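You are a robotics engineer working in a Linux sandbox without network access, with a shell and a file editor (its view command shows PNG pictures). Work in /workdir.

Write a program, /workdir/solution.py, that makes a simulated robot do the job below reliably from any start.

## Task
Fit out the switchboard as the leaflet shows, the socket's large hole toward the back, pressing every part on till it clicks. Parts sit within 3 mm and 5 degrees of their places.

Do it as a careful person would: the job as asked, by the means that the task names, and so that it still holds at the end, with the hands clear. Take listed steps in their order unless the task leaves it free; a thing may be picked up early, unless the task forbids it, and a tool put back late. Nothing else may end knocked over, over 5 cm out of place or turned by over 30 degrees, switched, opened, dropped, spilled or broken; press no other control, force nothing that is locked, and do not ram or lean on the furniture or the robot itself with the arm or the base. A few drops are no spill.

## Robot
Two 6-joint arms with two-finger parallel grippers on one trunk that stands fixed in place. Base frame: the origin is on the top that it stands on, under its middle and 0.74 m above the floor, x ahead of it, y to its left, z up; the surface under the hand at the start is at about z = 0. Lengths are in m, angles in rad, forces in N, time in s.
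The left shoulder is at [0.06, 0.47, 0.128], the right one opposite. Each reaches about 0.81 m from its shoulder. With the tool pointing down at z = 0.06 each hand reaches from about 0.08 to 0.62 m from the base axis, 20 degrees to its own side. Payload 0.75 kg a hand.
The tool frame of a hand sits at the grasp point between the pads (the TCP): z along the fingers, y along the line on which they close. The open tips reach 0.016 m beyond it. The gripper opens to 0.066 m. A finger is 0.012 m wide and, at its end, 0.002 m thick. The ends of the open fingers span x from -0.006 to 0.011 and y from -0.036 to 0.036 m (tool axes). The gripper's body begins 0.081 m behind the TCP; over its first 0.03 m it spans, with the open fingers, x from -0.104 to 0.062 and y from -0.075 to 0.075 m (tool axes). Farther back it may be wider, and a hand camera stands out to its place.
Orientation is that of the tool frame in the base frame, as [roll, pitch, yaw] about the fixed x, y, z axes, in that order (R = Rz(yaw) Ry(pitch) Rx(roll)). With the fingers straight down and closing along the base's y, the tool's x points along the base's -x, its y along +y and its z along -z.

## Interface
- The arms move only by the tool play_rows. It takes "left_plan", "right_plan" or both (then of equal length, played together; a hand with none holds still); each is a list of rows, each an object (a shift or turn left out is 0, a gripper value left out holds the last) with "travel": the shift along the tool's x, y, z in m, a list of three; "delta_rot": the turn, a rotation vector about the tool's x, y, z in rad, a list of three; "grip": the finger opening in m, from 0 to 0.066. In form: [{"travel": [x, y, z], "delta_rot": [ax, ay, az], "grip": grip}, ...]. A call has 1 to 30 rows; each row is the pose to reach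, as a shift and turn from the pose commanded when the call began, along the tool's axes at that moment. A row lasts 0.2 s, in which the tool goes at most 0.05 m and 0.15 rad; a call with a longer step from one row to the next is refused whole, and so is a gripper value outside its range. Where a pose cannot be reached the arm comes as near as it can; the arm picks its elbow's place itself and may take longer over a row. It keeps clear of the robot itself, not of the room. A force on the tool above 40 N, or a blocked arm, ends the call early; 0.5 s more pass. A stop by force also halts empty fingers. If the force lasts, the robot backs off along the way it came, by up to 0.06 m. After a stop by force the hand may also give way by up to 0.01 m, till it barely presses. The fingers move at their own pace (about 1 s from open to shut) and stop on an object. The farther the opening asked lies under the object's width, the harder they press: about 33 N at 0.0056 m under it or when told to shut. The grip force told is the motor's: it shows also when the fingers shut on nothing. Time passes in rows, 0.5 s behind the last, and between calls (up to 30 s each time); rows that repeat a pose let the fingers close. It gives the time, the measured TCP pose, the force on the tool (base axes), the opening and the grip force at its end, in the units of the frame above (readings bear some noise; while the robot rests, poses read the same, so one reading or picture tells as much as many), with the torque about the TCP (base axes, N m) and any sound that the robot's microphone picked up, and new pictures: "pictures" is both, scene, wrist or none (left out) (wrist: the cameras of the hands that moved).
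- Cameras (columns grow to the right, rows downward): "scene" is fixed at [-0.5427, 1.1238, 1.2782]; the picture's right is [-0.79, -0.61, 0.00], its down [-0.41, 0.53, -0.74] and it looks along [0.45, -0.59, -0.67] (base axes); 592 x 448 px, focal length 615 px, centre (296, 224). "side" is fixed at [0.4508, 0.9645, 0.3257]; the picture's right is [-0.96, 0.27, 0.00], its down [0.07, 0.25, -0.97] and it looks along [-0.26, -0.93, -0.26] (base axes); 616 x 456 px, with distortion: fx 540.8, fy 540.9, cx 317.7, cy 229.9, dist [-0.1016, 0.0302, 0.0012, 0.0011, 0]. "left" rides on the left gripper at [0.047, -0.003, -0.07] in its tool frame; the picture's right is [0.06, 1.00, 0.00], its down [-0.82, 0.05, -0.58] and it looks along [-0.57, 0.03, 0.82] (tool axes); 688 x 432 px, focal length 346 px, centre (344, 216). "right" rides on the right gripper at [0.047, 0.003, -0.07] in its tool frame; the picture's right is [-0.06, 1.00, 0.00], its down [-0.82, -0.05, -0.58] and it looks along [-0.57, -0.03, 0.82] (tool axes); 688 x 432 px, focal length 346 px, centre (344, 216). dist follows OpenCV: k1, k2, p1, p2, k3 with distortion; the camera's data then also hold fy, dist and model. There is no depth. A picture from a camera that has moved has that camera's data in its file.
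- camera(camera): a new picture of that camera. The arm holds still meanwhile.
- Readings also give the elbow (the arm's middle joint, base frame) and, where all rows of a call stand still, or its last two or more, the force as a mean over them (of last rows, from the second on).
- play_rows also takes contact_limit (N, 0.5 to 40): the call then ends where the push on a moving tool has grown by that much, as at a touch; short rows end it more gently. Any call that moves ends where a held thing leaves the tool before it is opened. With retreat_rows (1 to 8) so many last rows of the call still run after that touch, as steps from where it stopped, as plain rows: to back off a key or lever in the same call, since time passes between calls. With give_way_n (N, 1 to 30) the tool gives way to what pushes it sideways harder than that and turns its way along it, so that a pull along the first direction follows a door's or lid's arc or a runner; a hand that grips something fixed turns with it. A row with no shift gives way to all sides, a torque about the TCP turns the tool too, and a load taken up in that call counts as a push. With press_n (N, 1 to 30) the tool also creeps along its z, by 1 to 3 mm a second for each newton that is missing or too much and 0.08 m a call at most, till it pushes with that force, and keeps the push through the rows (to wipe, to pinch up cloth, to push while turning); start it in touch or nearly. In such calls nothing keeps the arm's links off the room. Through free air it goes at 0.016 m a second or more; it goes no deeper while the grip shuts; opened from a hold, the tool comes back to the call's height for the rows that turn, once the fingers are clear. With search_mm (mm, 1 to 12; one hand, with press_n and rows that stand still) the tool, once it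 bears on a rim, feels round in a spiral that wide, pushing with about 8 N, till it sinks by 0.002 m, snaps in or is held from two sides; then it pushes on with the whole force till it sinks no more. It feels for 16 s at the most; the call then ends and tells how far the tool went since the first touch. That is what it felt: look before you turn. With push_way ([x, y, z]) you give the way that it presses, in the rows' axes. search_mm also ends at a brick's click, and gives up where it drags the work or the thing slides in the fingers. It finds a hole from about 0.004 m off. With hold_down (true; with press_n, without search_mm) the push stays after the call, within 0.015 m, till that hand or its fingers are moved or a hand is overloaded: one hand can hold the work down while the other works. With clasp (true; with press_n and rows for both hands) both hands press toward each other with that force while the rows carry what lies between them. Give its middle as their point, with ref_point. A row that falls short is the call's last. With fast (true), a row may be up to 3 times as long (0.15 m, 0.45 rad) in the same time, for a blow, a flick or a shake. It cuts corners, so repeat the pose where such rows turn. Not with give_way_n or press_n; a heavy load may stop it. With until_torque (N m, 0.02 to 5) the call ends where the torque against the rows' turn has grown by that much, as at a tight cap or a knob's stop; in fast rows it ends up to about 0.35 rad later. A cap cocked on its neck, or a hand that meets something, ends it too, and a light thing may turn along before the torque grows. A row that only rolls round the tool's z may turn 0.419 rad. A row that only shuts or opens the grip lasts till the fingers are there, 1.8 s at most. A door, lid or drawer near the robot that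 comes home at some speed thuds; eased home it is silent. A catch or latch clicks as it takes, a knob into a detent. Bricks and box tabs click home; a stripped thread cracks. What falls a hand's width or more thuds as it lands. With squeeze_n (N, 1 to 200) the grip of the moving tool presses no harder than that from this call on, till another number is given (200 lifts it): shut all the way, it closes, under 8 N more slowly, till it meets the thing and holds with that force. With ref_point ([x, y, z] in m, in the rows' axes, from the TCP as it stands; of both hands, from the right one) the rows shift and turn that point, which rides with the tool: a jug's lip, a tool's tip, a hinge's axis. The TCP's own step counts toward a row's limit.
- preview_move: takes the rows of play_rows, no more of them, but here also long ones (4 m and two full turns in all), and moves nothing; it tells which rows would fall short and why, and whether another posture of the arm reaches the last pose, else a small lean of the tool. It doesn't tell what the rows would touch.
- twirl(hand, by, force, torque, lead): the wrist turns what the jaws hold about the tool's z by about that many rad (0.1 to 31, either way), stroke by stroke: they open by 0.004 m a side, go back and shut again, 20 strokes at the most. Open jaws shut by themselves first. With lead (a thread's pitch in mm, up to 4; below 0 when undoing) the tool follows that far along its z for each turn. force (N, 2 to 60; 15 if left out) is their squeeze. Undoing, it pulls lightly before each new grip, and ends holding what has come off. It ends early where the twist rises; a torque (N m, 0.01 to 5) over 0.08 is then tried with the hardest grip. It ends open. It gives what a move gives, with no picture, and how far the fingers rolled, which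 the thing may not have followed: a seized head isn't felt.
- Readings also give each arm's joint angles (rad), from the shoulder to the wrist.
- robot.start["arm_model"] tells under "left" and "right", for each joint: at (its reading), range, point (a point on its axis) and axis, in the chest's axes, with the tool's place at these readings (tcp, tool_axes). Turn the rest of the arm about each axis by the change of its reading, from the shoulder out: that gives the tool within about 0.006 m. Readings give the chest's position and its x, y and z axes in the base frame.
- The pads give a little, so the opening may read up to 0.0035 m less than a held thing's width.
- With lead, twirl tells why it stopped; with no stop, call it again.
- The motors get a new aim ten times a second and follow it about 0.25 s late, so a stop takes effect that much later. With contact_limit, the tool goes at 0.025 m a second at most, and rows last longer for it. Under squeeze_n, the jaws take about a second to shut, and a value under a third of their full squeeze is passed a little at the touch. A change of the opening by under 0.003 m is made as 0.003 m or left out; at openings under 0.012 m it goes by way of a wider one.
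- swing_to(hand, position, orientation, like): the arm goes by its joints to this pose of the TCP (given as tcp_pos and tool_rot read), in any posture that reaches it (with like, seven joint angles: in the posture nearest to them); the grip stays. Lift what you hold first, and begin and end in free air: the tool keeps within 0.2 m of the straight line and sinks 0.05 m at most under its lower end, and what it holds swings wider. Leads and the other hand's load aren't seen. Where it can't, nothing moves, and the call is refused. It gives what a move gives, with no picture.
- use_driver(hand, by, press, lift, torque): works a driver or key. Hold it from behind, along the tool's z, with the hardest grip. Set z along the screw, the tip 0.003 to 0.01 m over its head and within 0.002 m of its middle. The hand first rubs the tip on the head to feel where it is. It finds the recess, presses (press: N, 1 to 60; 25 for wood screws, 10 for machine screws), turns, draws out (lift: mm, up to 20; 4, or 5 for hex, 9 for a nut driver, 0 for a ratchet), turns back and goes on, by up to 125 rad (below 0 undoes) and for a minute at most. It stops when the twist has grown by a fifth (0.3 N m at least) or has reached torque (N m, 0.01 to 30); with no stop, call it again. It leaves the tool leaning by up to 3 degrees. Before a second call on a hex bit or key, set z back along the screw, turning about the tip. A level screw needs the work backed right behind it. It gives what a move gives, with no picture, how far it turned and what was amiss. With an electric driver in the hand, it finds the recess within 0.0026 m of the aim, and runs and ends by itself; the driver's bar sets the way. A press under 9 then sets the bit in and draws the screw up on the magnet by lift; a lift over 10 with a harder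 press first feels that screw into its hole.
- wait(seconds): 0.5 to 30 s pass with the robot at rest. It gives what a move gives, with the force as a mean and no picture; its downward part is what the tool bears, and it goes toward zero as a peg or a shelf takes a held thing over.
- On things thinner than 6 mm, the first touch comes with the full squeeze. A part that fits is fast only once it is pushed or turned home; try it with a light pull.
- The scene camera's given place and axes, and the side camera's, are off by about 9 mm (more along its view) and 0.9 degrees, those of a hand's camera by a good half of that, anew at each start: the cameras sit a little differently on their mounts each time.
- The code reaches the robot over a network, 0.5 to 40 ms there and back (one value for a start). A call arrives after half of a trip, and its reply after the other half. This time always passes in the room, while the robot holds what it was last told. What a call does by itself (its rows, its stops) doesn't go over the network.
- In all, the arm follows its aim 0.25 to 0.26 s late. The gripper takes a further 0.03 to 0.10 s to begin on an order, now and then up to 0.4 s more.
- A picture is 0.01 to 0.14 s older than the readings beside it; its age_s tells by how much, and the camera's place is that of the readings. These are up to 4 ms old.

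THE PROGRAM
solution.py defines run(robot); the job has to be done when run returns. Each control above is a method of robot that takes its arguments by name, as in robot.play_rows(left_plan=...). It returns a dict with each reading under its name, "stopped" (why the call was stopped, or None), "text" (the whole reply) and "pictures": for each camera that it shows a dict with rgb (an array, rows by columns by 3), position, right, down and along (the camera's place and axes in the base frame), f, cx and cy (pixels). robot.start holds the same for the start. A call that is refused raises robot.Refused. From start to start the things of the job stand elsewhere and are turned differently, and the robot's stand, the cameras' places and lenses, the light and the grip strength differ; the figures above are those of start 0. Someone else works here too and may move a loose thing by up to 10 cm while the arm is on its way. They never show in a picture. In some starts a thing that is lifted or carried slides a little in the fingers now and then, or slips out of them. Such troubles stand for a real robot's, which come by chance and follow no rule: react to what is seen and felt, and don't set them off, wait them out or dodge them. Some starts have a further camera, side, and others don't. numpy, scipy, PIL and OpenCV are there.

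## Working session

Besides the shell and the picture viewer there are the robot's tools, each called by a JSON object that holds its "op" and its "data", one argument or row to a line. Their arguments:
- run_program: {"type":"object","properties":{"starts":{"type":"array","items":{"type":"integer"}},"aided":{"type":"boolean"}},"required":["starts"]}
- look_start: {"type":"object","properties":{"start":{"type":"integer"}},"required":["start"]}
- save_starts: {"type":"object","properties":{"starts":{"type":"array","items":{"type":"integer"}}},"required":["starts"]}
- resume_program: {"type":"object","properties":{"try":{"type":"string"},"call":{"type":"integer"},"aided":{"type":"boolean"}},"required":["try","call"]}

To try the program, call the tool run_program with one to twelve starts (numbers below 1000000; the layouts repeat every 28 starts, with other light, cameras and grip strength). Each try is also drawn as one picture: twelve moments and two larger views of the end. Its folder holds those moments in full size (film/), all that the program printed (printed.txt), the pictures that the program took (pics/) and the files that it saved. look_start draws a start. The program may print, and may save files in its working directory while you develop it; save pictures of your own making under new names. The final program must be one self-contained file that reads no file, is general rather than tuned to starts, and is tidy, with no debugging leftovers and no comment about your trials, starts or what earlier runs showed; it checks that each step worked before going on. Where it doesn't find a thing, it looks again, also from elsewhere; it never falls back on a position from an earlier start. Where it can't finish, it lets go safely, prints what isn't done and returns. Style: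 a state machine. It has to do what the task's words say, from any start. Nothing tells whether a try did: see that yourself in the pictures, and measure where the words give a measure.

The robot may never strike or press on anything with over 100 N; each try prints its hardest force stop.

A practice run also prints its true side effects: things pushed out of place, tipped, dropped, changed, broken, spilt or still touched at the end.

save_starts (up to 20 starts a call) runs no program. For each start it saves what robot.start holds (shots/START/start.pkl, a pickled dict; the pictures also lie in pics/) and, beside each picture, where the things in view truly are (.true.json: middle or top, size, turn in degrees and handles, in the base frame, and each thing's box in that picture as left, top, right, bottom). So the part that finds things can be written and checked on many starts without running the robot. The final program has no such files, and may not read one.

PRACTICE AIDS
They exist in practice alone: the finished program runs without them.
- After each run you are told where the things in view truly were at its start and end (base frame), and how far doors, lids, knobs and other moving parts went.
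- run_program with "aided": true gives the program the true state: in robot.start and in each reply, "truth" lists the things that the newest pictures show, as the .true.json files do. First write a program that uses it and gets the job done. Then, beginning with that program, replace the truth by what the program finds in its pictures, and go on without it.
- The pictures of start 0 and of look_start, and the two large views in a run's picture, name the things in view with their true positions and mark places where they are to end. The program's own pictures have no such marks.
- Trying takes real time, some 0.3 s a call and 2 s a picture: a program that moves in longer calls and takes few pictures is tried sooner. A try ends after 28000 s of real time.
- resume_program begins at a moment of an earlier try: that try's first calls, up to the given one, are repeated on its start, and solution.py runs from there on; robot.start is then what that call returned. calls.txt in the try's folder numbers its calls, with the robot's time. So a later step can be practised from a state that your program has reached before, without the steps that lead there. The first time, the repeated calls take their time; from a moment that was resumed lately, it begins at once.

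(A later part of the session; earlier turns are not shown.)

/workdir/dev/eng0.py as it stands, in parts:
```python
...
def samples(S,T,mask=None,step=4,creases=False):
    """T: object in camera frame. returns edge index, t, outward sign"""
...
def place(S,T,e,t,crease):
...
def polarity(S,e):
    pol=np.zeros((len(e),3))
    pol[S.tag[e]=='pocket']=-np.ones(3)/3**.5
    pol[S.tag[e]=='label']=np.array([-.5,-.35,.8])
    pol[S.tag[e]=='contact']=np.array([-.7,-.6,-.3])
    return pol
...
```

```bash
cd /workdir/dev; cat base.py geo.py kin.py eng0.py
```

```text
import numpy as np, pickle, time, os, cv2
from scipy.spatial.transform import Rotation as Rot
def rv(v): return Rot.from_rotvec(v).as_matrix()
def Rz(a): return rv([0,0,a])
DOWN=np.diag([-1.,1,-1])
def tool(yaw=0,pitch=0):
    # yaw about base z (0: camera looks along +x); pitch>0 leans the camera's view toward straight down
    return Rz(np.radians(yaw))@DOWN@rv([0,np.radians(pitch),0])
class Dev:
    def __init__(s,robot):
        s.r=robot; s.last=robot.start; s.log=[('start',{},s.strip(robot.start))]
        s.cmd={h:s.meas(h) for h in('left','right')}
    def strip(s,r): return dict(r)
    def meas(s,h):
        return np.array(s.last[h+'_tcp_pos'],float),Rot.from_euler('xyz',s.last[h+'_tool_rot']).as_matrix()
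    def call(s,name,**k):
        t=time.time()
        r=getattr(s.r,name)(**k)
        s.last={**s.last,**r}
        rec=s.strip(r); rec['cmd']={h:(c[0].copy(),c[1].copy()) for h,c in s.cmd.items()}; rec['wall']=time.time()-t
        s.log.append((name,k,rec))
        return r
    def rows(s,h,p,R,grip=None,step=0.04,astep=0.12,hold=0):
        p0,R0=s.cmd[h]
        d=R0.T@(np.array(p)-p0); w=Rot.from_matrix(R0.T@R).as_rotvec()
        n=max(1,int(np.ceil(max(np.linalg.norm(d)/step,np.linalg.norm(w)/astep))))
        n=min(n,30-hold)
        rows=[{'travel':(d*i/n).tolist(),'delta_rot':(w*i/n).tolist()} for i in range(1,n+1)]
        rows+= [dict(rows[-1]) for _ in range(hold)]
        if grip is not None:
            for x in rows: x['grip']=grip
        return rows
    def go(s,h,p,R=None,grip=None,pic=False,step=0.04,hold=0,tag='',**k):
        if R is None: R=s.cmd[h][1]
        rows=s.rows(h,p,R,grip,step,hold=hold)
        s.cmd[h]=(np.array(p,float),R)
        if pic: k['pictures']='wrist'
        r=s.call('play_rows',**{h+'_plan':rows},**k)
        pm,Rm=s.meas(h)
        print(len(s.log)-1,tag,h,'t',r['t'],'cmd',np.round(np.array(p)*1e3,1),'err',np.round((pm-p)*1e3,1),np.round(np.degrees(Rot.from_matrix(Rm@R.T).as_rotvec()),1),'F',r[h+'_wrist_force'],'op',r[h+'_opening'],r[h+'_gripper_force'],r['stopped'],r.get('sound'),'w%.1f'%s.log[-1][2]['wall'])
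        return r
    def save(s,name='log.pkl'):
        pickle.dump(s.log,open(name,'wb'))
import numpy as np, cv2
from scipy.spatial.transform import Rotation
MM=1e-3
def rot(w): return cv2.Rodrigues(np.asarray(w,float))[0]
def rotvec(R): return Rotation.from_matrix(R).as_rotvec()
def pose(p=(0,0,0),R=None):
    T=np.eye(4);T[:3,3]=p
    if R is not None:T[:3,:3]=R
    return T
def inv(T): return pose(-T[:3,:3].T@T[:3,3],T[:3,:3].T)
def carry(T,X): return X@T[:3,:3].T+T[:3,3]
def unit(v): return v/(np.linalg.norm(v,axis=-1,keepdims=True)+1e-12)
def campose(p): return pose(p['position'],Rotation.from_matrix(np.array([p['right'],p['down'],p['along']]).T).as_matrix())
def proj(Xc,f=345.9,c=(343.5,215.5)): return Xc[...,:2]/Xc[...,2:]*f+c
def truth_pose(t):
    return pose(t['centre'],rot([0,0,np.radians(t['yaw'])]))
import numpy as np
from scipy.spatial.transform import Rotation as Rot
J=[0,1,3,4,5,6]
class Kin:
    def __init__(s,m,chest=(0,0,0.128)):
        s.at=np.array(m['at'])[J]; s.pt=np.array(m['point'])[J]+chest; s.ax=np.array(m['axis'])[J]; s.ax/=np.linalg.norm(s.ax,axis=1)[:,None]
        s.p=np.array(m['tcp'])+chest; s.R=Rot.from_matrix(np.array(m['tool_axes']).T).as_matrix()
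    def fk(s,q,full=False):
        R=np.eye(3);t=np.zeros(3);P=[];A=[]
        for i in range(6):
            P.append(R@s.pt[i]+t);A.append(R@s.ax[i])
            Ri=Rot.from_rotvec(s.ax[i]*(q[i]-s.at[i])).as_matrix()
            t=t+R@(s.pt[i]-Ri@s.pt[i]);R=R@Ri
        p=R@s.p+t;R=R@s.R
        if full:
            P=np.array(P);A=np.array(A)
            return p,R,np.vstack([np.cross(A,p-P).T,A.T]),P,A
        return p,R
    def ik(s,p,R,q):
        q=np.array(q,float)
        for _ in range(30):
            p0,R0,Jm,_,_=s.fk(q,True)
            e=np.r_[p-p0,Rot.from_matrix(R@R0.T).as_rotvec()]
            q+=np.linalg.solve(Jm,e)
            if np.abs(e).max()<1e-7:break
        return q
# first engine (dimension measuring); units mm
import sys; sys.path.insert(0,'/workdir/dev')
from geo import *
from scipy import ndimage
def rect(w,h,x=0,y=0): return np.array([[-w,-h],[w,-h],[w,h],[-w,h]])/2+(x,y)
def disc(d,x=0,y=0,n=20):
    a=np.arange(n)*2*np.pi/n; return np.c_[np.cos(a),np.sin(a)]*d/2/np.cos(np.pi/n)**0.67+(x,y)
class Shape:
    def __init__(s): s.E=[];s.solids=[]
    def prism(s,o,z0,z1,tag,bevel=0,hole=False,parts='tbv',solid=True):
        o=np.array(o,float);n=len(o)
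        d=np.roll(o,-1,0)-o;N=np.c_[unit(np.c_[d[:,1],-d[:,0]]),np.zeros(n)]
        if solid and not hole:
            s.solids.append((np.vstack([N,[0,0,1],[0,0,-1]]),np.r_[(N[:,:2]*o).sum(1),z1,-z0]))
        if bevel:
            Np=np.roll(N,1,0)[:,:2];m=(N[:,:2]+Np);o=o-bevel*m/(m*Np).sum(1,keepdims=True);z0+=bevel;z1-=bevel
        if hole:N=-N
        up=np.array([0,0,1.])
        for i in range(n):
            j=(i+1)%n
            if 't' in parts:s.E.append((np.r_[o[i],z1],np.r_[o[j],z1],up,N[i],bevel,tag,'t' if not hole else 'h'))
            if 'd' in parts:s.E.append((np.r_[o[i],z1],np.r_[o[j],z1],up,N[i],0,tag,'d'))
            if 'b' in parts:s.E.append((np.r_[o[i],z0],np.r_[o[j],z0],-up,N[i],bevel,tag,'b'))
            if 'v' in parts:s.E.append((np.r_[o[i],z0],np.r_[o[i],z1],N[i-1],N[i],bevel,tag,'v'))
        return s
    def done(s):
        s.a,s.b,s.n1,s.n2,s.r,s.tag,s.kind=[np.array(x) for x in zip(*s.E)];return s
def hidden(S,X,eye,eps=0.15):
    hid=np.zeros(len(X),bool);d=eye-X
    for N,o in S.solids:
        num=(o-eps)-X@N.T;den=d@N.T
        t=num/np.where(np.abs(den)<1e-9,1e-9,den)
        lo=np.where(den<0,t,0).max(1);hi=np.where(den>=0,t,1).min(1)
        hid|=hi>np.maximum(lo,0)
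    return hid
def samples(S,T,mask=None,step=4,creases=False):
    """T: object in camera frame. returns edge index, t, outward sign"""
    eye=inv(T)[:3,3];mid=(S.a+S.b)/2;v=unit(eye-mid)
    f1=(v*S.n1).sum(1);f2=(v*S.n2).sum(1)
    flat=(S.kind=='d')|(S.kind=='h')
    sil=(f1*f2<0)&~flat
    use=sil|(flat&(f1>0))|(creases&(f1>0.15)&(f2>0.15)&(np.abs((S.n1*S.n2).sum(1))<0.5))
    A=carry(T,S.a);B=carry(T,S.b)
    L=np.linalg.norm(proj(A)-proj(B),axis=1)
    use&=(A[:,2]>15)&(B[:,2]>15)
    e=[];t=[]
    for i in np.flatnonzero(use):
        n=max(1,int(min(L[i],600)/step));tt=(np.arange(n)+.5)/n
        if n>3: tt=tt[(tt*L[i]>2.5)&((1-tt)*L[i]>2.5)]
        e+=[i]*len(tt);t+=list(tt)
    e=np.array(e,int);t=np.array(t)
    crease=~(sil|flat)[e]
    X,u,n,_=place(S,T,e,t,crease)
    ok=~hidden(S,X,eye)&(u[:,0]>5)&(u[:,0]<682)&(u[:,1]>5)&(u[:,1]<426)
    if mask is not None: ok[ok]&=~mask[u[ok,1].round().astype(int),u[ok,0].round().astype(int)]
    return e[ok],t[ok],crease[ok]
def place(S,T,e,t,crease):
    eye=inv(T)[:3,3]
    X=S.a[e]+(S.b[e]-S.a[e])*t[:,None];D=unit(S.b[e]-S.a[e])
    m=unit(np.cross(D,X-eye))
    flat=(S.kind[e]=='d')|(S.kind[e]=='h')
    ref=np.where((flat|crease)[:,None],S.n2[e],S.n1[e]+S.n2[e])
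    m*=np.sign((m*ref).sum(1))[:,None]
    X=X+S.r[e,None]*np.where(crease[:,None],unit(S.n1[e]+S.n2[e]),m)
    Xc=carry(T,X);n=unit((m@T[:3,:3].T)[:,:2])
    return X,proj(Xc),n,Xc
def profiles(img,u,n,R,tan=1):
    s=np.arange(-R,R+.01,0.5);tg=np.c_[-n[:,1],n[:,0]]
    out=0
    for k in range(-tan,tan+1):
        P=(u+k*tg)[:,None,:]+s[None,:,None]*n[:,None,:]
        out=out+cv2.remap(img,P[...,0].astype(np.float32),P[...,1].astype(np.float32),cv2.INTER_LINEAR,borderMode=cv2.BORDER_REPLICATE)
    return s,out/(2*tan+1)
def measure(img,u,n,sig,pol=None):
    R=int(2.5*sig+2)
    s,P=profiles(img,u,n,R)
    G=P[:,2:]-P[:,:-2];s=s[1:-1]
    g=np.linalg.norm(G,axis=2)
    if pol is not None:
        d=(G*pol[:,None,:]).sum(2);has=np.abs(pol).sum(1)>0
        g=np.where(has[:,None],np.maximum(d,0),g)
    peak=np.zeros_like(g,bool);peak[:,1:-1]=(g[:,1:-1]>=g[:,2:])&(g[:,1:-1]>g[:,:-2])
    sc=peak*g/(g+25)*np.exp(-.5*(s/sig)**2)
    k=np.clip(sc.argmax(1),2,len(s)-3);i=np.arange(len(k))
    a,b,c=g[i,k-2],g[i,k],g[i,k+2]
    off=s[k]+np.clip((a-c)/(2*(a-2*b+c)-1e-6),-.5,.5)
    return off,np.where(sc.max(1)>0.01,b**2/(b**2+8**2),0)
def polarity(S,e):
    pol=np.zeros((len(e),3))
    pol[S.tag[e]=='pocket']=-np.ones(3)/3**.5
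    pol[S.tag[e]=='label']=np.array([-.5,-.35,.8])
    pol[S.tag[e]=='contact']=np.array([-.7,-.6,-.3])
    return pol
def fit(S,T,img,mask=None,sigs=(4,3,2,1.5,1,1,1),prior=None,creases=False,step=4):
    T0=T.copy()
    for sig in sigs:
        e,t,cr=samples(S,T,mask,step,creases)
        if len(e)<8: return T,None
        X,u,n,Xc=place(S,T,e,t,cr)
        off,w0=measure(img,u,n,sig,polarity(S,e)); tgt=u+off[:,None]*n
        w0=w0*np.where(cr,0.3,1)
        for it in range(3):
            Xc=carry(T,X);r=((tgt-proj(Xc))*n).sum(1)
            g=345.9/Xc[:,2:]*np.c_[n,-(n*Xc[:,:2]).sum(1)/Xc[:,2]]
            Jm=np.c_[g,np.cross(Xc-T[:3,3],g)]
            w=w0/(1+(r/(0.6*sig))**2)
            pr=np.array([1/10]*3+[1/0.05]*3)**2 if prior is None else 1/np.array(prior)**2
            x0=np.r_[T0[:3,3]-T[:3,3],rotvec(T0[:3,:3]@T[:3,:3].T)]
            dx=np.linalg.solve(Jm.T@(Jm*w[:,None])+np.diag(pr),Jm.T@(w*r)+pr*x0)
            T=pose(T[:3,3]+dx[:3],rot(dx[3:])@T[:3,:3])
    r=((tgt-proj(carry(T,X)))*n).sum(1)
    return T,dict(e=e,t=t,cr=cr,tgt=tgt,n=n,w=w0,r=r,good=np.mean((np.abs(r)<0.8)*w0))
def coarse(S,T,img,mask,rng=45,rots=np.arange(-6,6.1,1.5),step=6):
    e,t,cr=samples(S,T,None,step);X,u,n,Xc=place(S,T,e,t,cr);pol=polarity(S,e)
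    b=cv2.GaussianBlur(img,(0,0),1.5);gx=cv2.Sobel(b,-1,1,0)/8;gy=cv2.Sobel(b,-1,0,1)/8
    gx[mask]=0;gy[mask]=0
    pad=200;gx=np.pad(gx,((pad,pad),(pad,pad),(0,0)));gy=np.pad(gy,((pad,pad),(pad,pad),(0,0)))
    c=u.mean(0);best=(-1e9,)
    for a in np.radians(rots):
        R2=rot([0,0,a])[:2,:2];uu=((u-c)@R2.T+c).round().astype(int)+pad;acc=0
        for (x,y),nn,p in zip(uu,n@R2.T,pol):
            G=gx[y-rng:y+rng+1:2,x-rng:x+rng+1:2]*nn[0]+gy[y-rng:y+rng+1:2,x-rng:x+rng+1:2]*nn[1]
            g=G@p if p.any() else np.linalg.norm(G,axis=2)
            acc=acc+g/(np.abs(g)+8)
        k=np.unravel_index(acc.argmax(),acc.shape)
        if acc[k]>best[0]:best=(acc[k],a,np.array([k[1],k[0]])*2-rng)
    _,a,d=best
    ray=lambda q:unit(np.r_[(q-(343.5,215.5))/345.9,1])
    r0,r1=ray(c),ray(c+d)
    return pose(R=rot(np.cross(r0,r1))@rot(r0*a))@T
def draw(S,T,rgb,info=None,sc=2,mask=None):
    im=cv2.resize(rgb[:,:,::-1].astype(np.uint8),None,fx=sc,fy=sc,interpolation=cv2.INTER_CUBIC)
    e,t,cr=samples(S,T,mask,2,True);X,u,n,_=place(S,T,e,t,cr)
    for q,c in zip(u,cr): cv2.circle(im,tuple(((q+.5)*sc-.5).round().astype(int)),0,(255,255,0) if c else (255,0,255),-1)
    return im
def darkmask(rgb):
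    g=cv2.GaussianBlur(rgb.astype(np.float32).max(2),(0,0),1)
    m=g<60; m[:150]=0
    lab,n=ndimage.label(cv2.morphologyEx(m.astype(np.uint8),cv2.MORPH_OPEN,np.ones((5,5))))
    keep=[l for l in np.unique(lab[-1]) if l]
    return cv2.dilate(np.isin(lab,keep).astype(np.uint8),np.ones((11,11)))>0
BOX=dict(pitch=22.5,pw=19,pl=38,row=37.5,lw=100,lh=12,lx=0,ly=0,lz=0.3,tw=174,th=138,depth=16,cw=6,ch=4.5,cy=11,base=16,bb=2,bw=200,bh=156)
def box(d):
    d=type('D',(),d);S=Shape()
    for sg in(1,-1):
        for k,n in((0.5,1),(1.5,1),(2.5,1),(3.5,1),(5,2)):
            x=sg*(k-3)*d.pitch
            S.prism(rect(d.pw+(n-1)*d.pitch,d.pl,x,sg*d.row),0,0,'pocket',hole=True,parts='t')
    S.prism(rect(d.lw,d.lh,d.lx,d.ly),0,d.lz,'label',parts='d',solid=False)
    S.prism(rect(d.tw,d.th),-38+d.base,0,'top',parts='t')
    S.prism(rect(d.bw,d.bh),-38,-38+d.base,'wood',bevel=d.bb,parts='tv')
    return S.done()
def mmcam(p):
    T=campose(p);T[:3,3]*=1e3;return T
```

```bash
cd /workdir/dev; cat k1.py k2.py f2.py e2.py ba.py b3.py; ls ../start0/pics
```

```text
from eng0 import *
from kin import Kin,J
import pickle,glob
from scipy.optimize import least_squares
np.set_printoptions(suppress=True,linewidth=200,precision=2)
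P,Ms=pickle.load(open('/tmp/fing.pkl','rb'))
def nominal(h):
    s=1 if h=='left' else -1
    al=unit(np.array([-0.574,0.0345*s,0.818]));r=np.array([0.06*s,0.998,0]);r=unit(r-al*(r@al))
    return pose([47.3,-3*s,-69.5],np.array([r,np.cross(al,r),al]).T)
def mount(h,x): return nominal(h)@pose(x[:3],rot(np.radians(x[3:])))
B={**BOX,'pw': 19.23, 'pl': 38.06, 'row': 37.92, 'lw': 99.8, 'lh': 11.78, 'lz': 0.32, 'tw': 175.02, 'th': 138.78, 'base': 17, 'bb': 2.5, 'bw': 199.4, 'bh': 155.5}
S=box(B);BD=Shape().prism(rect(270,170),-6,0,'board',bevel=1,parts='tv').done()
import eng0
op=eng0.polarity
def pol(S,e):
    p=op(S,e);p[S.tag[e]=='board']=(.5,.85,-.1);return p
eng0.polarity=pol
out=[]
for gi,f in enumerate(sorted(glob.glob('runs/005*/log.pkl'))):
    log=pickle.load(open(f,'rb'));st=log[0][2]
    b=[t for t in st['truth'] if t['name']=='switchboard box'][0]
    W=pose(np.array(b['centre'])*1e3+(0,0,19),rot([0,0,np.radians(b['yaw'])]))
    for hi,h in enumerate(('left','right')):
        K=Kin(st['arm_model'][h]);M=mount(h,Ms[2*gi+hi]);obs=[]
        for i,(n,k,r) in enumerate(log):
            if i==0 or h not in r.get('pictures',{}) or r[h+'_opening']<0.06 or (f.find('21')>0 and i>54): continue
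            p=r['pictures'][h];q=np.array(r[h+'_joint angles'])[J]
            Tt=mmcam(p)@inv(nominal(h));qc=K.ik(Tt[:3,3]/1e3,Tt[:3,:3],q)
            qt=K.ik(np.array(r[h+'_tcp_pos']),Rotation.from_euler('xyz',r[h+'_tool_rot']).as_matrix(),q)
            C=Tt@M;img=p['rgb'].astype(np.float32);m=darkmask(p['rgb'])
            for name,Sh,Wo in(('box',S,W),('board',BD,W@pose([-260 if h=='left' else 260,10,-32]))):
                T=inv(C)@Wo;u=proj(T[:3,3])
                if not(T[2,3]>0 and 100<u[0]<590 and -20<u[1]<340) or np.linalg.norm(T[:3,3])>(290 if name=='box' else 450): continue
                if name=='board' and T[2,3]<200: continue
                T1=coarse(Sh,T,img,m,rng=35,step=6 if name=='box' else 8)
                T2,info=fit(Sh,T1,img,m,sigs=(6,5,4,3,2,1.5,1,1,1))
                if info and info['good']>(0.75 if name=='box' else 0.6):
                    g=info['w']*(np.abs(info['r'])<0.8)>.5
                    X=place(Sh,T2,info['e'],info['t'],info['cr'])[0]
                    obs.append(dict(i=i,name=name,T=T2,W=Wo,q=q,qc=qc,qt=qt,X=X[g],tgt=info['tgt'][g],n=info['n'][g],F=r[h+'_wrist_force']))
        print(f,h,[(o['i'],o['name'][2]) for o in obs]);out.append((f,h,K,M,obs))
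pickle.dump(out,open('/tmp/kobs.pkl','wb'))
from eng0 import *
from kin import Kin,J
import pickle
from scipy.optimize import least_squares
np.set_printoptions(suppress=True,linewidth=200,precision=2)
D=pickle.load(open('/tmp/kobs.pkl','rb'))
def grav(K,q):
    p,R,Jm,Pt,A=K.fk(q,True)
    # lever (m) of upper arm, forearm, hand about each joint
    cs=[((Pt[1]+Pt[2])/2,0.8,2),((Pt[2]+Pt[4])/2,0.7,3),(Pt[4]+(p-Pt[4])*.45,0.7,6)]
    return np.array([sum(m*np.cross(c-Pt[j],[0,0,-9.81])@A[j] for c,m,l in cs if j<l) for j in range(6)])
for key in('qt','qc'):
  for mode in(0,1):
    print('==',key,mode);allr=[]
    for f,h,K,M,obs in D:
        obs=[o for o in obs if o['name']=='box']
        if len(obs)<5: continue
        G=[grav(K,o[key]) for o in obs]
        def err(x):
            E=[]
            for o,g in zip(obs,G):
                q=o[key]+x[:6]*1e-3+mode*np.r_[0,x[6:8],x[8],x[8],0]*g*1e-3
                p,R=K.fk(q);T=pose(p*1e3,R)@M@o['T'];Wo=pose(np.r_[x[9:11],0])@o['W']
                E.append(np.r_[T[:3,3]-Wo[:3,3],np.degrees(rotvec(T[:3,:3]@Wo[:3,:3].T))])
            return np.array(E)
        s=least_squares(lambda x:np.r_[(err(x)*[1,1,1,4,4,4]).ravel(),x[:6]/40,x[6:9]/20,x[9:]/.5],np.zeros(11))
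        E=err(s.x);allr.append(E);print(f[9:16],h[0],len(obs),s.x[:9].round(0),'rms',E.std(0))
    print(np.vstack(allr).std(0))
from eng0 import *
import pickle,glob
from scipy.optimize import least_squares
np.set_printoptions(suppress=True,linewidth=200,precision=2)
def nominal(h):
    s=1 if h=='left' else -1
    al=unit(np.array([-0.574,0.0345*s,0.818]));r=np.array([0.06*s,0.998,0]);r=unit(r-al*(r@al))
    return pose([47.3,-3*s,-69.5],np.array([r,np.cross(al,r),al]).T)
# params: A(x,y,z) B(x,y,z) A'(x,y) at z=16 ,C(x,y) at z=-20, D(x,y) at z=-40
def lines(P,o):
    out=[]
    for s in(-1,1):
        f=lambda x,y,z:np.array([x,s*(y+o/2),z])
        A=f(*P[0:3]);B=f(*P[3:6]);out+=[(A,B),(f(P[6],P[7],16),f(P[8],P[9],-20)),(B,f(P[10],P[11],-40))]
    return out
def lres(T,a,b,u):
    pa,pb=proj(carry(T,np.array([a,b])));d=unit(pb-pa);return (u-pa)@np.array([-d[1],d[0]])
man={65.9:[[(283,199),(291,240)],[(277,198),(0,275)],[(291,240),(163,561)],[(591,214),(580,252)],[(597,214),(893,331)],[(580,252),(681,561)]],
     44.9:[[(333,202),(338,242)],[(328,202),(0,308)],[(338,242),(237,561)],[(542,212),(535,250)],[(548,212),(820,329)],[(535,250),(602,561)]],
     28.:[[(372,204),(375,243)],[(367,204),(110,311)],[(375,243),(296,561)],[(503,211),(498,249)],[(508,211),(760,337)],[(498,249),(543,561)]]}
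P0=np.array([6,0,16,-6,0,16,6,2,15,18,-15,3.])
def mount(h,x): return nominal(h)@pose(x[:3],rot(np.radians(x[3:])))
def r0(x):
    T=inv(mount('left',x[12:]))
    return np.concatenate([lres(T,a,b,(np.array(u)+.5)/1.3-.5) for o,U in man.items() for (a,b),u in zip(lines(x[:12],o),U)]+[x[12:15]/2,x[15:]/.3,(x[:12]-P0)/10])
x=least_squares(r0,np.r_[P0,np.zeros(6)]).x;print(x);P=x[:12]
groups=[]
for f in sorted(glob.glob('runs/005*/log.pkl')):
    log=pickle.load(open(f,'rb'))
    for h in('left','right'): groups.append((h,[(log[i][2][h+'_opening']*1e3,log[i][2]['pictures'][h]['rgb']) for i in(3,4,5,6,7,9,10)]))
for s in range(30):
    st=pickle.load(open(f'shots/{s}/start.pkl','rb'))
    for h in('left','right'): groups.append((h,[(st[h+'_opening']*1e3,st['pictures'][h]['rgb'])]))
def meas(h,m,P,o,rgb,sig):
    T=inv(mount(h,m));img=rgb.astype(np.float32);out=[]
    for k,(a,b) in enumerate(lines(P,o)):
        t=np.linspace(.15,.85,8) if k%3==0 else np.linspace(.08,.95,30)
        u=proj(carry(T,a+(b-a)*t[:,None]));d=unit(u[-1]-u[0]);n=np.array([-d[1],d[0]])*[-1,1,-1,1,-1,1][k]*-1
        u=u[(u[:,0]>3)&(u[:,0]<684)&(u[:,1]<428)]
        cen=proj(carry(T,np.array([0,(-1 if k<3 else 1)*(o/2+8),-5])))
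        n=n*np.sign((u[0]-cen)@n)
        N=np.tile(n,(len(u),1));off,w=measure(img,u,N,sig,np.ones((len(u),3))/3**.5)
        out.append((u+off[:,None]*N,w))
    return out
def gres(h,m,P,obs):
    T=inv(mount(h,m))
    return np.concatenate([lres(T,a,b,u)*w for o,M in obs for (a,b),(u,w) in zip(lines(P,o),M)]+[m[:3]/2.5*.5,m[3:]/.3*.5])
def coarse_m(h,o,rgb):
    g=cv2.GaussianBlur(rgb.max(2),(0,0),1)<55;best=(-1,)
    for dx in np.arange(-8,8.1,1):
      for dy in np.arange(-8,8.1,1):
       for dz in (-6,-3,0,3,6):
        m=np.array([dx,dy,dz,0,0,0.]);T=inv(mount(h,m));sc=0
        u=proj(carry(T,PT[round(o)]));ok=(u[:,0]>5)&(u[:,0]<682)&(u[:,1]<425)
        a=(u[ok]-3*NN[h][ok]).astype(int);b=(u[ok]+3*NN[h][ok]).astype(int)
        sc=(g[a[:,1],a[:,0]]&~g[b[:,1],b[:,0]]).sum()
        if sc>best[0]:best=(sc,m)
    return best[1]
PT={66:np.vstack([a+(b-a)*np.linspace(.1,.8,10)[:,None] for a,b in lines(P,66)])};PT[65]=PT[66];NN={}
for h in('left','right'):
    T=inv(nominal(h));N=[]
    for k,(a,b) in enumerate(lines(P,66)):
        u=proj(carry(T,np.array([a,b])));d=unit(u[1]-u[0]);n=np.array([-d[1],d[0]]);cen=proj(carry(T,np.array([0,(-1 if k<3 else 1)*41,-5])))
        N+=[n*np.sign((u[0]-cen)@n)]*10
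    NN[h]=np.array(N)
Ms=[coarse_m(h,*v[0]) for h,v in groups]
for sig in(6,3,2,1.5,1,1):
    O=[[(o,meas(h,m,P,o,rgb,sig)) for o,rgb in v] for (h,v),m in zip(groups,Ms)]
    H=np.zeros((12,12));g=np.zeros(12);loc=[]
    for i,((h,v),obs) in enumerate(zip(groups,O)):
        s=least_squares(lambda m:gres(h,m,P,obs),Ms[i],loss='cauchy',f_scale=sig*.6);Ms[i]=s.x
        r=gres(h,s.x,P,obs);w=1/(1+(r/(sig*.6))**2);w[-6:]=1
        Jm=np.array([(gres(h,s.x+1e-3*e,P,obs)-r)/1e-3 for e in np.eye(6)]).T
        Jp=np.array([(gres(h,s.x,P+1e-3*e,obs)-r)/1e-3 for e in np.eye(12)]).T
        A=Jm.T@(Jm*w[:,None]);B=Jm.T@(Jp*w[:,None]);H+=Jp.T@(Jp*w[:,None])-B.T@np.linalg.solve(A,B);g+=Jp.T@(w*r)-B.T@np.linalg.solve(A,Jm.T@(w*r))
        loc.append((A,B,np.median(np.abs(r))))
    dP=-np.linalg.solve(H+np.eye(12)*.05,g);P=P+dP
    for i,(A,B,_) in enumerate(loc): Ms[i]=Ms[i]-np.linalg.solve(A,B@dP)
    print(sig,P,np.median([l[2] for l in loc]),np.max([l[2] for l in loc]))
Ms=np.array(Ms);print(Ms[:12]);print([ (s,Ms[12+2*s],Ms[13+2*s]) for s in (0,15,21)]);print(Ms[12:].mean(0),Ms[12:].std(0),np.abs(Ms).max(0))
pickle.dump((P,Ms),open('/tmp/fing.pkl','wb'))
def both(d,pl,Rl,pr,Rr,grip=None,hold=2):
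    a=d.rows('left',pl,Rl,grip);b=d.rows('right',pr,Rr,grip)
    n=max(len(a),len(b))+hold
    a+=[dict(a[-1])]*(n-len(a));b+=[dict(b[-1])]*(n-len(b))
    d.cmd['left']=(np.array(pl,float),Rl);d.cmd['right']=(np.array(pr,float),Rr)
    r=d.call('play_rows',left_plan=a[:30],right_plan=b[:30],pictures='wrist')
    if r['stopped']: print('STOP',r['stopped'])
def wrap(a): return (a+180)%360-180
def run(robot):
    d=Dev(robot)
    try:
        T=robot.start['truth']
        box=[t for t in T if t['name']=='switchboard box'][0]; bx,by=box['centre'][:2]
        for x,y,z,yaw,pit in[(0.30,0.2,0.27,0,15),(0.37,0.3,0.27,0,15),(0.28,0.33,0.27,0,20),(0.2,0.28,0.27,0,20),(0.28,0.33,0.22,-60,20)]:
            both(d,[x,y,z],tool(yaw,pit),[x,-y,z],tool(-yaw,pit))
        for g in(0.045,0.028,0.0,0.058,0.066):
            both(d,[0.2,0.22,0.15],tool(-90,20),[0.2,-0.22,0.15],tool(90,20),grip=g,hold=6)
        for h,sg in(('left',1),('right',-1)):
            o='right' if h=='left' else 'left'
            d.go(o,[0.3,-sg*0.36,0.2],tool(sg*45,0))
            for dx,dy,z,yaw,pit in[(0,0.07,0.2,-90,15),(0.03,0.03,0.13,-90,0),(-0.04,0.0,0.09,-90,0),(-0.04,0.05,0.13,-135,10),(-0.04,0.03,0.14,0,10),(0.0,0.06,0.14,60,15),(0,0.05,0.14,-45,30)]:
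                d.go(h,[bx+dx,by+sg*dy,z],tool(sg*yaw,pit),pic=True,hold=2)
            d.go(h,[0.3,sg*0.2,0.15],tool(-sg*45,0))
            seen=0
            for t in T:
                c=np.array(t['centre'])
                if (c[1]-by)*sg<0.1 or 'board' in t['name']: continue
                if t['tilt']==0 and abs(t['yaw']-box['yaw'])<1.5 and np.random.rand()<0.6: continue
                rad=np.degrees(np.arctan2(c[1]-sg*0.47,c[0]-0.06))
                yaw=t['yaw']
                if abs(wrap(yaw-rad))>90: yaw+=180
                yaw=rad+wrap(yaw-rad)
                p0,R0=d.cmd[h]
                d.go(h,[c[0],c[1],0.10],tool(yaw,5),pic=True,hold=2,tag=t['name'])
                d.go(h,[c[0],c[1],0.068],tool(yaw,0),pic=True,hold=2,tag=t['name'])
                d.go(h,[c[0],c[1],0.11],tool(rad,0))
    finally:
        d.save()
from eng0 import *
def ba(build,d,free,views,rounds=3,creases=False,sig=1.2,verbose=True,prior=None):
    d=dict(d)
    for rd in range(rounds):
        S=build(d);H=np.zeros((len(free),)*2);g=np.zeros(len(free));rs=[]
        Ss=[build({**d,k:d[k]+0.01}) for k in free]
        for v in views:
            v['T'],I=fit(S,v['T'],v['rgb'].astype(np.float32),v['m'],sigs=(2*sig,sig,sig),creases=creases,prior=prior)
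            if I is None: continue
            T=v['T'];X,u,n,Xc=place(S,T,I['e'],I['t'],I['cr']);n=I['n']
            r=((I['tgt']-u)*n).sum(1);w=I['w']/(1+(r/0.7)**2)
            gg=345.9/Xc[:,2:]*np.c_[n,-(n*Xc[:,:2]).sum(1)/Xc[:,2]]
            Jp=np.c_[gg,np.cross(Xc-T[:3,3],gg)]
            Jd=np.array([((place(s,T,I['e'],I['t'],I['cr'])[1]-u)*n).sum(1)/0.01 for s in Ss]).T
            A=Jp.T@(Jp*w[:,None])+np.diag([1e-3]*3+[10]*3);B=Jp.T@(Jd*w[:,None])
            H+=Jd.T@(Jd*w[:,None])-B.T@np.linalg.solve(A,B);g+=Jd.T@(w*r)-B.T@np.linalg.solve(A,Jp.T@(w*r));rs.append(r)
            v['good']=I['good'];v['I']=I
        dx=np.linalg.solve(H+np.eye(len(free))*0.3,g)
        for k,x in zip(free,dx): d[k]+=x
        if verbose and rd in(0,rounds-1): print('med %.3f'%np.median(np.abs(np.concatenate(rs))),{k:round(float(d[k]),2) for k in free},np.round(np.sqrt(np.diag(np.linalg.inv(H+np.eye(len(free))*1e-3))),2))
    return d
from ba import *
import pickle
V=[v for v in pickle.load(open('/tmp/boxviews.pkl','rb')) if v['good']>0.78]
print(len(V))
d=ba(box,BOX,['pw','pl','row','lw','lh','lx','ly','lz','tw','th','base','bb','bw','bh'],V,4)
for f in sorted(set(v['f'] for v in V)):
    ba(box,d,['pw','pl','row','lw','lh'],[v for v in V if v['f']==f],1)
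ims=[draw(box(d),v['T'],v['rgb'],sc=1.3) for v in V[5:40:9]]
cv2.imwrite('/tmp/a.png',np.vstack([np.hstack(ims[:2]),np.hstack(ims[2:4])]))
000_left.json
000_left.png
000_right.json
000_right.png
000_scene.json
000_scene.png
000_side.json
000_side.png
```

View /workdir/start0/pics/000_scene.png

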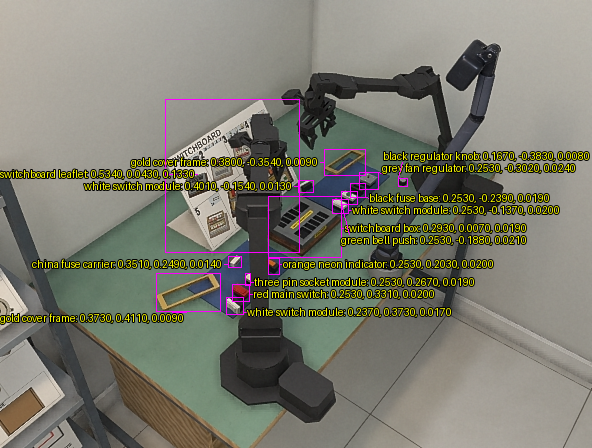

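View /workdir/start0/pics/000_left.png

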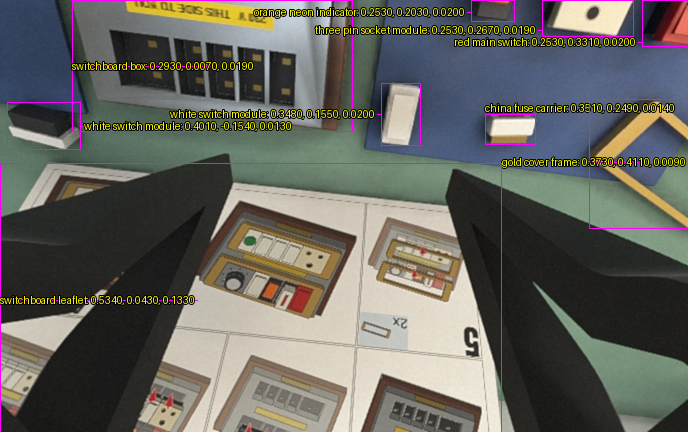

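```bash
cd /workdir; python3 - <<'E'
import re
s=open('dev/eng0.py').read()
s=s.replace("e,t,cr=samples(S,T,None,step);X,u,n,Xc=place(S,T,e,t,cr);pol=polarity(S,e)","e,t,cr=samples(S,T,None,step)\n    if len(e)<8: return T\n    X,u,n,Xc=place(S,T,e,t,cr);pol=polarity(S,e)")
s=s.replace("e=np.array(e,int);t=np.array(t)\n","e=np.array(e,int);t=np.array(t)\n    if not len(e): return e,t,e.astype(bool)\n")
open('dev/eng0.py','w').write(s)
E
ls /tmp/*.pkl; time python3 dev/k1.py && python3 dev/k2.py
```

```text
/tmp/boxviews.pkl
/tmp/fing.pkl
runs/005_start0/log.pkl left [(2, 'a'), (3, 'a'), (5, 'a'), (12, 'x'), (13, 'x'), (14, 'x'), (15, 'x'), (16, 'x'), (17, 'x'), (18, 'x'), (20, 'a')]
runs/005_start0/log.pkl right [(3, 'a'), (5, 'a'), (33, 'x'), (34, 'x'), (35, 'x'), (36, 'x'), (39, 'x')]
runs/005_start15/log.pkl left [(1, 'a'), (4, 'a'), (5, 'a'), (10, 'a'), (12, 'x'), (13, 'x'), (14, 'x'), (15, 'x'), (16, 'x'), (17, 'x'), (18, 'x'), (29, 'a'), (30, 'a')]
runs/005_start15/log.pkl right [(2, 'a'), (3, 'a'), (4, 'a'), (5, 'a'), (10, 'a'), (33, 'x'), (34, 'x'), (35, 'x'), (36, 'x'), (37, 'x'), (38, 'x'), (39, 'x')]
runs/005_start21/log.pkl left [(2, 'a'), (3, 'a'), (5, 'a'), (12, 'x'), (13, 'x'), (14, 'x'), (15, 'x'), (16, 'x'), (17, 'x'), (18, 'x'), (32, 'x'), (33, 'x')]
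runs/005_start21/log.pkl right [(1, 'a'), (2, 'a'), (3, 'a'), (5, 'a'), (39, 'x'), (40, 'x'), (41, 'x'), (42, 'x'), (43, 'x'), (44, 'x'), (45, 'x'), (54, 'a')]
runs/005_start23/log.pkl left [(1, 'a'), (2, 'a'), (3, 'a'), (5, 'a'), (12, 'x'), (13, 'x'), (14, 'x'), (15, 'x'), (16, 'x'), (17, 'x'), (18, 'x'), (20, 'a')]
runs/005_start23/log.pkl right [(1, 'a'), (2, 'a'), (3, 'a'), (5, 'a'), (39, 'x'), (40, 'x'), (41, 'x'), (42, 'x'), (43, 'x'), (44, 'x'), (45, 'x')]
runs/005_start3/log.pkl left [(2, 'a'), (3, 'a'), (5, 'a'), (12, 'x'), (13, 'x'), (14, 'x'), (15, 'x'), (16, 'x'), (17, 'x'), (18, 'x'), (20, 'a'), (29, 'a'), (30, 'a'), (32, 'x'), (33, 'x')]
runs/005_start3/log.pkl right [(1, 'a'), (2, 'a'), (3, 'a'), (5, 'a'), (36, 'x'), (37, 'x'), (38, 'x'), (39, 'x'), (40, 'x'), (41, 'x'), (42, 'x'), (50, 'a')]
runs/005_start7/log.pkl left [(1, 'a'), (2, 'a'), (3, 'a'), (5, 'a'), (16, 'x'), (17, 'x'), (18, 'x'), (29, 'a')]
runs/005_start7/log.pkl right [(1, 'a'), (3, 'a'), (5, 'a'), (36, 'x'), (37, 'x'), (38, 'x'), (39, 'x'), (40, 'x'), (41, 'x'), (42, 'x')]
== qt 0
start0/ l 7 [-23. -37.  51.  76. -36.  27.  -0.   0.   0.] rms [0.81 7.35 1.37 0.19 0.2  0.22]
start0/ r 5 [  35.   30.  -37. -130.   45.  -55.   -0.   -0.    0.] rms [0.31 1.7  0.9  0.15 0.09 0.25]
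start15 l 7 [-13.   1.  -4.  14.  26.   6.  -0.  -0.   0.] rms [0.34 0.3  0.26 0.11 0.19 0.04]
start15 r 7 [ 16.  13. -16. -63.  18. -45.   0.   0.   0.] rms [0.29 0.77 0.41 0.11 0.11 0.08]
start21 l 9 [ 12. -24.  40.   4. -54.  25.  -0.   0.  -0.] rms [1.07 6.67 1.05 0.18 0.22 0.13]
start21 r 7 [ 15.  -0.  -2. -32. -11.   0.   0.   0.   0.] rms [0.21 0.49 0.13 0.14 0.16 0.07]
start23 l 7 [-14.   2.  -5.  17.  22. -20.   0.  -0.   0.] rms [0.32 0.53 0.35 0.13 0.23 0.06]
start23 r 7 [-26. -35.  48.  66. -19. -20.   0.  -0.  -0.] rms [0.76 7.23 1.01 0.08 0.19 0.19]
start3/ l 9 [-15. -31.  47.  58. -44.  -4.   0.  -0.   0.] rms [1.09 6.69 0.94 0.17 0.23 0.09]
start3/ r 7 [  9.   1.   4. -21. -11. -16.   0.   0.  -0.] rms [0.4  0.49 0.42 0.16 0.22 0.09]
start7/ r 7 [  6.   0.  -2. -16.  -3.  22.  -0.   0.   0.] rms [0.2  0.41 0.13 0.13 0.13 0.08]
[0.67 4.47 0.77 0.17 0.2  0.14]
== qt 1
start0/ l 7 [-23. -63.  58.  77. -30.  27.   4.  -4.  42.] rms [1.32 6.94 0.37 0.3  0.23 0.16]
start0/ r 5 [  36.   60.  -47. -131.   49.  -54.   -4.    2.   15.] rms [0.53 1.55 0.2  0.05 0.05 0.26]
start15 l 7 [-13.   2.  -7.  14.  27.   6.  -0.   1.   3.] rms [0.32 0.26 0.26 0.11 0.18 0.04]
start15 r 7 [ 16.  19. -22. -63.  19. -45.  -1.   1.   6.] rms [0.23 0.65 0.24 0.15 0.09 0.09]
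start21 l 9 [ 12. -43.  19.   4. -49.  25.   3.   6.  37.] rms [1.42 6.27 0.49 0.27 0.25 0.12]
start21 r 7 [ 15.   1. -13. -32.  -9.   0.  -0.   3.   6.] rms [0.13 0.45 0.08 0.13 0.14 0.07]
start23 l 7 [-14.  -0. -25.  17.  23. -20.   0.   6.   3.] rms [0.28 0.44 0.35 0.13 0.22 0.06]
start23 r 7 [-27. -52.  48.  67. -11. -20.   3.  -2.  48.] rms [1.53 6.69 0.4  0.24 0.17 0.17]
start3/ l 9 [-16. -50.  24.  58. -38.  -4.   3.   6.  40.] rms [1.46 6.23 0.59 0.26 0.25 0.09]
start3/ r 7 [  9.  -2.  -8. -21. -10. -16.   1.   4.   5.] rms [0.34 0.45 0.43 0.17 0.2  0.1 ]
start7/ r 7 [  6.   0. -11. -16.  -2.  22.   0.   3.   2.] rms [0.2  0.36 0.09 0.14 0.13 0.09]
[0.95 4.17 0.38 0.21 0.2  0.13]
== qc 0
start0/ l 7 [-22. -39.  54.  74. -38.  28.   0.  -0.   0.] rms [1.06 7.15 1.36 0.22 0.2  0.24]
start0/ r 5 [  35.   27.  -32. -132.   43.  -55.   -0.    0.   -0.] rms [0.25 1.61 0.81 0.11 0.09 0.25]
start15 l 7 [-12.   1.  -3.  13.  27.   8.  -0.  -0.   0.] rms [0.36 0.35 0.21 0.1  0.18 0.04]
start15 r 7 [ 14.  13. -16. -62.  17. -46.   0.   0.   0.] rms [0.25 0.84 0.53 0.12 0.08 0.07]
start21 l 9 [ 11. -24.  40.   5. -53.  24.   0.  -0.  -0.] rms [1.14 6.64 0.99 0.17 0.24 0.13]
start21 r 7 [ 15.  -1.  -1. -30. -10.   1.  -0.  -0.  -0.] rms [0.26 0.4  0.19 0.12 0.17 0.06]
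start23 l 7 [-14.   4.  -8.  19.  22. -21.   0.  -0.   0.] rms [0.26 0.62 0.35 0.12 0.25 0.06]
start23 r 7 [-25. -34.  46.  66. -17. -19.  -0.  -0.   0.] rms [0.76 7.22 1.02 0.08 0.2  0.16]
start3/ l 9 [-14. -32.  50.  56. -46.  -3.   0.   0.  -0.] rms [1.11 6.53 0.99 0.15 0.22 0.11]
start3/ r 7 [  8.   0.   6. -23. -12. -15.  -0.  -0.   0.] rms [0.37 0.54 0.42 0.16 0.2  0.07]
start7/ r 7 [  6.   1.  -4. -16.  -4.  21.  -0.  -0.   0.] rms [0.11 0.55 0.11 0.13 0.13 0.07]
[0.71 4.4  0.77 0.16 0.2  0.13]
== qc 1
start0/ l 7 [-23. -66.  59.  75. -32.  28.   4.  -3.  39.] rms [1.5  6.78 0.34 0.31 0.21 0.19]
start0/ r 5 [  36.   54.  -39. -133.   46.  -54.   -4.    1.   13.] rms [0.47 1.51 0.23 0.03 0.03 0.25]
start15 l 7 [-12.  -0.  -3.  13.  28.   8.   0.  -0.   2.] rms [0.35 0.36 0.21 0.11 0.18 0.04]
start15 r 7 [ 14.  21. -24. -62.  19. -46.  -1.   2.   4.] rms [0.21 0.75 0.25 0.16 0.07 0.08]
start21 l 9 [ 11. -42.  24.   5. -48.  24.   3.   4.  39.] rms [1.45 6.24 0.47 0.26 0.26 0.11]
start21 r 7 [ 15.  -3.  -6. -30. -10.   1.   0.   2.   2.] rms [0.27 0.4  0.15 0.12 0.16 0.06]
start23 l 7 [-14.   4. -24.  19.  23. -21.   0.   5.   2.] rms [0.19 0.59 0.33 0.13 0.24 0.06]
start23 r 7 [-26. -50.  50.  67.  -9. -19.   3.  -3.  49.] rms [1.52 6.66 0.4  0.23 0.18 0.14]
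start3/ l 9 [-15. -52.  30.  57. -40.  -3.   3.   6.  38.] rms [1.46 6.12 0.6  0.24 0.24 0.1 ]
start3/ r 7 [  8.  -3.  -2. -23. -12. -15.   0.   2.   3.] rms [0.35 0.52 0.44 0.16 0.19 0.08]
start7/ r 7 [  6.  -0. -16. -16.  -4.  21.   0.   4.   1.] rms [0.08 0.51 0.11 0.13 0.13 0.07]
[0.98 4.13 0.37 0.2  0.2  0.13]
real	0m21.858s
user	0m21.710s
sys	0m0.324s
```

```bash
cd /workdir
python3 - <<'E'
import pickle,numpy as np,cv2
log=pickle.load(open('runs/004_start20/log.pkl','rb'))
ims=[]
for i,(n,k,r) in enumerate(log):
    for c,p in r.get('pictures',{}).items():
        if c in('left','right') and i>0: ims.append((i,c,p['rgb']))
print([(i,c) for i,c,_ in ims])
E
ls runs/004_start20/pics | head -50; cat dev/mont.py
```

```text
[(2, 'right'), (3, 'right'), (4, 'right'), (5, 'right'), (6, 'right'), (7, 'right'), (8, 'right'), (9, 'right'), (10, 'right'), (11, 'right'), (12, 'right'), (13, 'right'), (14, 'right'), (15, 'right'), (16, 'right'), (17, 'right'), (18, 'right'), (19, 'left'), (20, 'left'), (21, 'left'), (22, 'left'), (23, 'left'), (24, 'left')]
000_left.json
000_left.png
000_right.json
000_right.png
000_scene.json
000_scene.png
000_side.json
000_side.png
002_right.json
002_right.png
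003_right.json
003_right.png
004_right.json
004_right.png
006_right.json
006_right.png
007_right.json
007_right.png
008_right.json
008_right.png
009_right.json
009_right.png
011_right.json
011_right.png
012_right.json
012_right.png
014_right.json
014_right.png
015_right.json
015_right.png
016_right.json
016_right.png
017_right.json
017_right.png
019_right.json
019_right.png
020_right.json
020_right.png
021_right.json
021_right.png
022_right.json
022_right.png
024_left.json
024_left.png
025_left.json
025_left.png
027_left.json
027_left.png
028_left.json
028_left.png
import sys,cv2,numpy as np,glob
# usage: mont.py out cols scale rot180 files...
out,cols,sc,rot=sys.argv[1],int(sys.argv[2]),float(sys.argv[3]),int(sys.argv[4])
ims=[]
for f in sys.argv[5:]:
    im=cv2.imread(f)
    if rot: im=im[::-1,::-1].copy()
    im=cv2.resize(im,None,fx=sc,fy=sc,interpolation=cv2.INTER_CUBIC if sc>1 else cv2.INTER_AREA)
    cv2.putText(im,f.split('/')[-1][:-4],(5,18),0,0.55,(0,0,255),1)
    ims.append(im)
h=max(i.shape[0] for i in ims);w=max(i.shape[1] for i in ims)
ims=[cv2.copyMakeBorder(i,0,h-i.shape[0],0,w-i.shape[1],0) for i in ims]
while len(ims)%cols: ims.append(np.zeros_like(ims[0]))
cv2.imwrite(out,np.vstack([np.hstack(ims[i:i+cols]) for i in range(0,len(ims),cols)]))
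```

```bash
cd /workdir; python3 - <<'E'
import pickle,numpy as np,cv2
log=pickle.load(open('runs/004_start20/log.pkl','rb'))
ims=[]
for i,(n,k,r) in enumerate(log):
    for c,p in r.get('pictures',{}).items():
        if c in('left','right') and i>5:
            im=p['rgb'][::-1,::-1,::-1][100:,144:544].copy();cv2.putText(im,str(i),(5,18),0,.6,(0,0,255),2);ims.append(im)
ims+=[ims[0]*0]*(20-len(ims))
cv2.imwrite('/tmp/a.png',np.vstack([np.hstack(ims[i:i+5]) for i in range(0,20,5)]))
E
```

```text
(no output)
```

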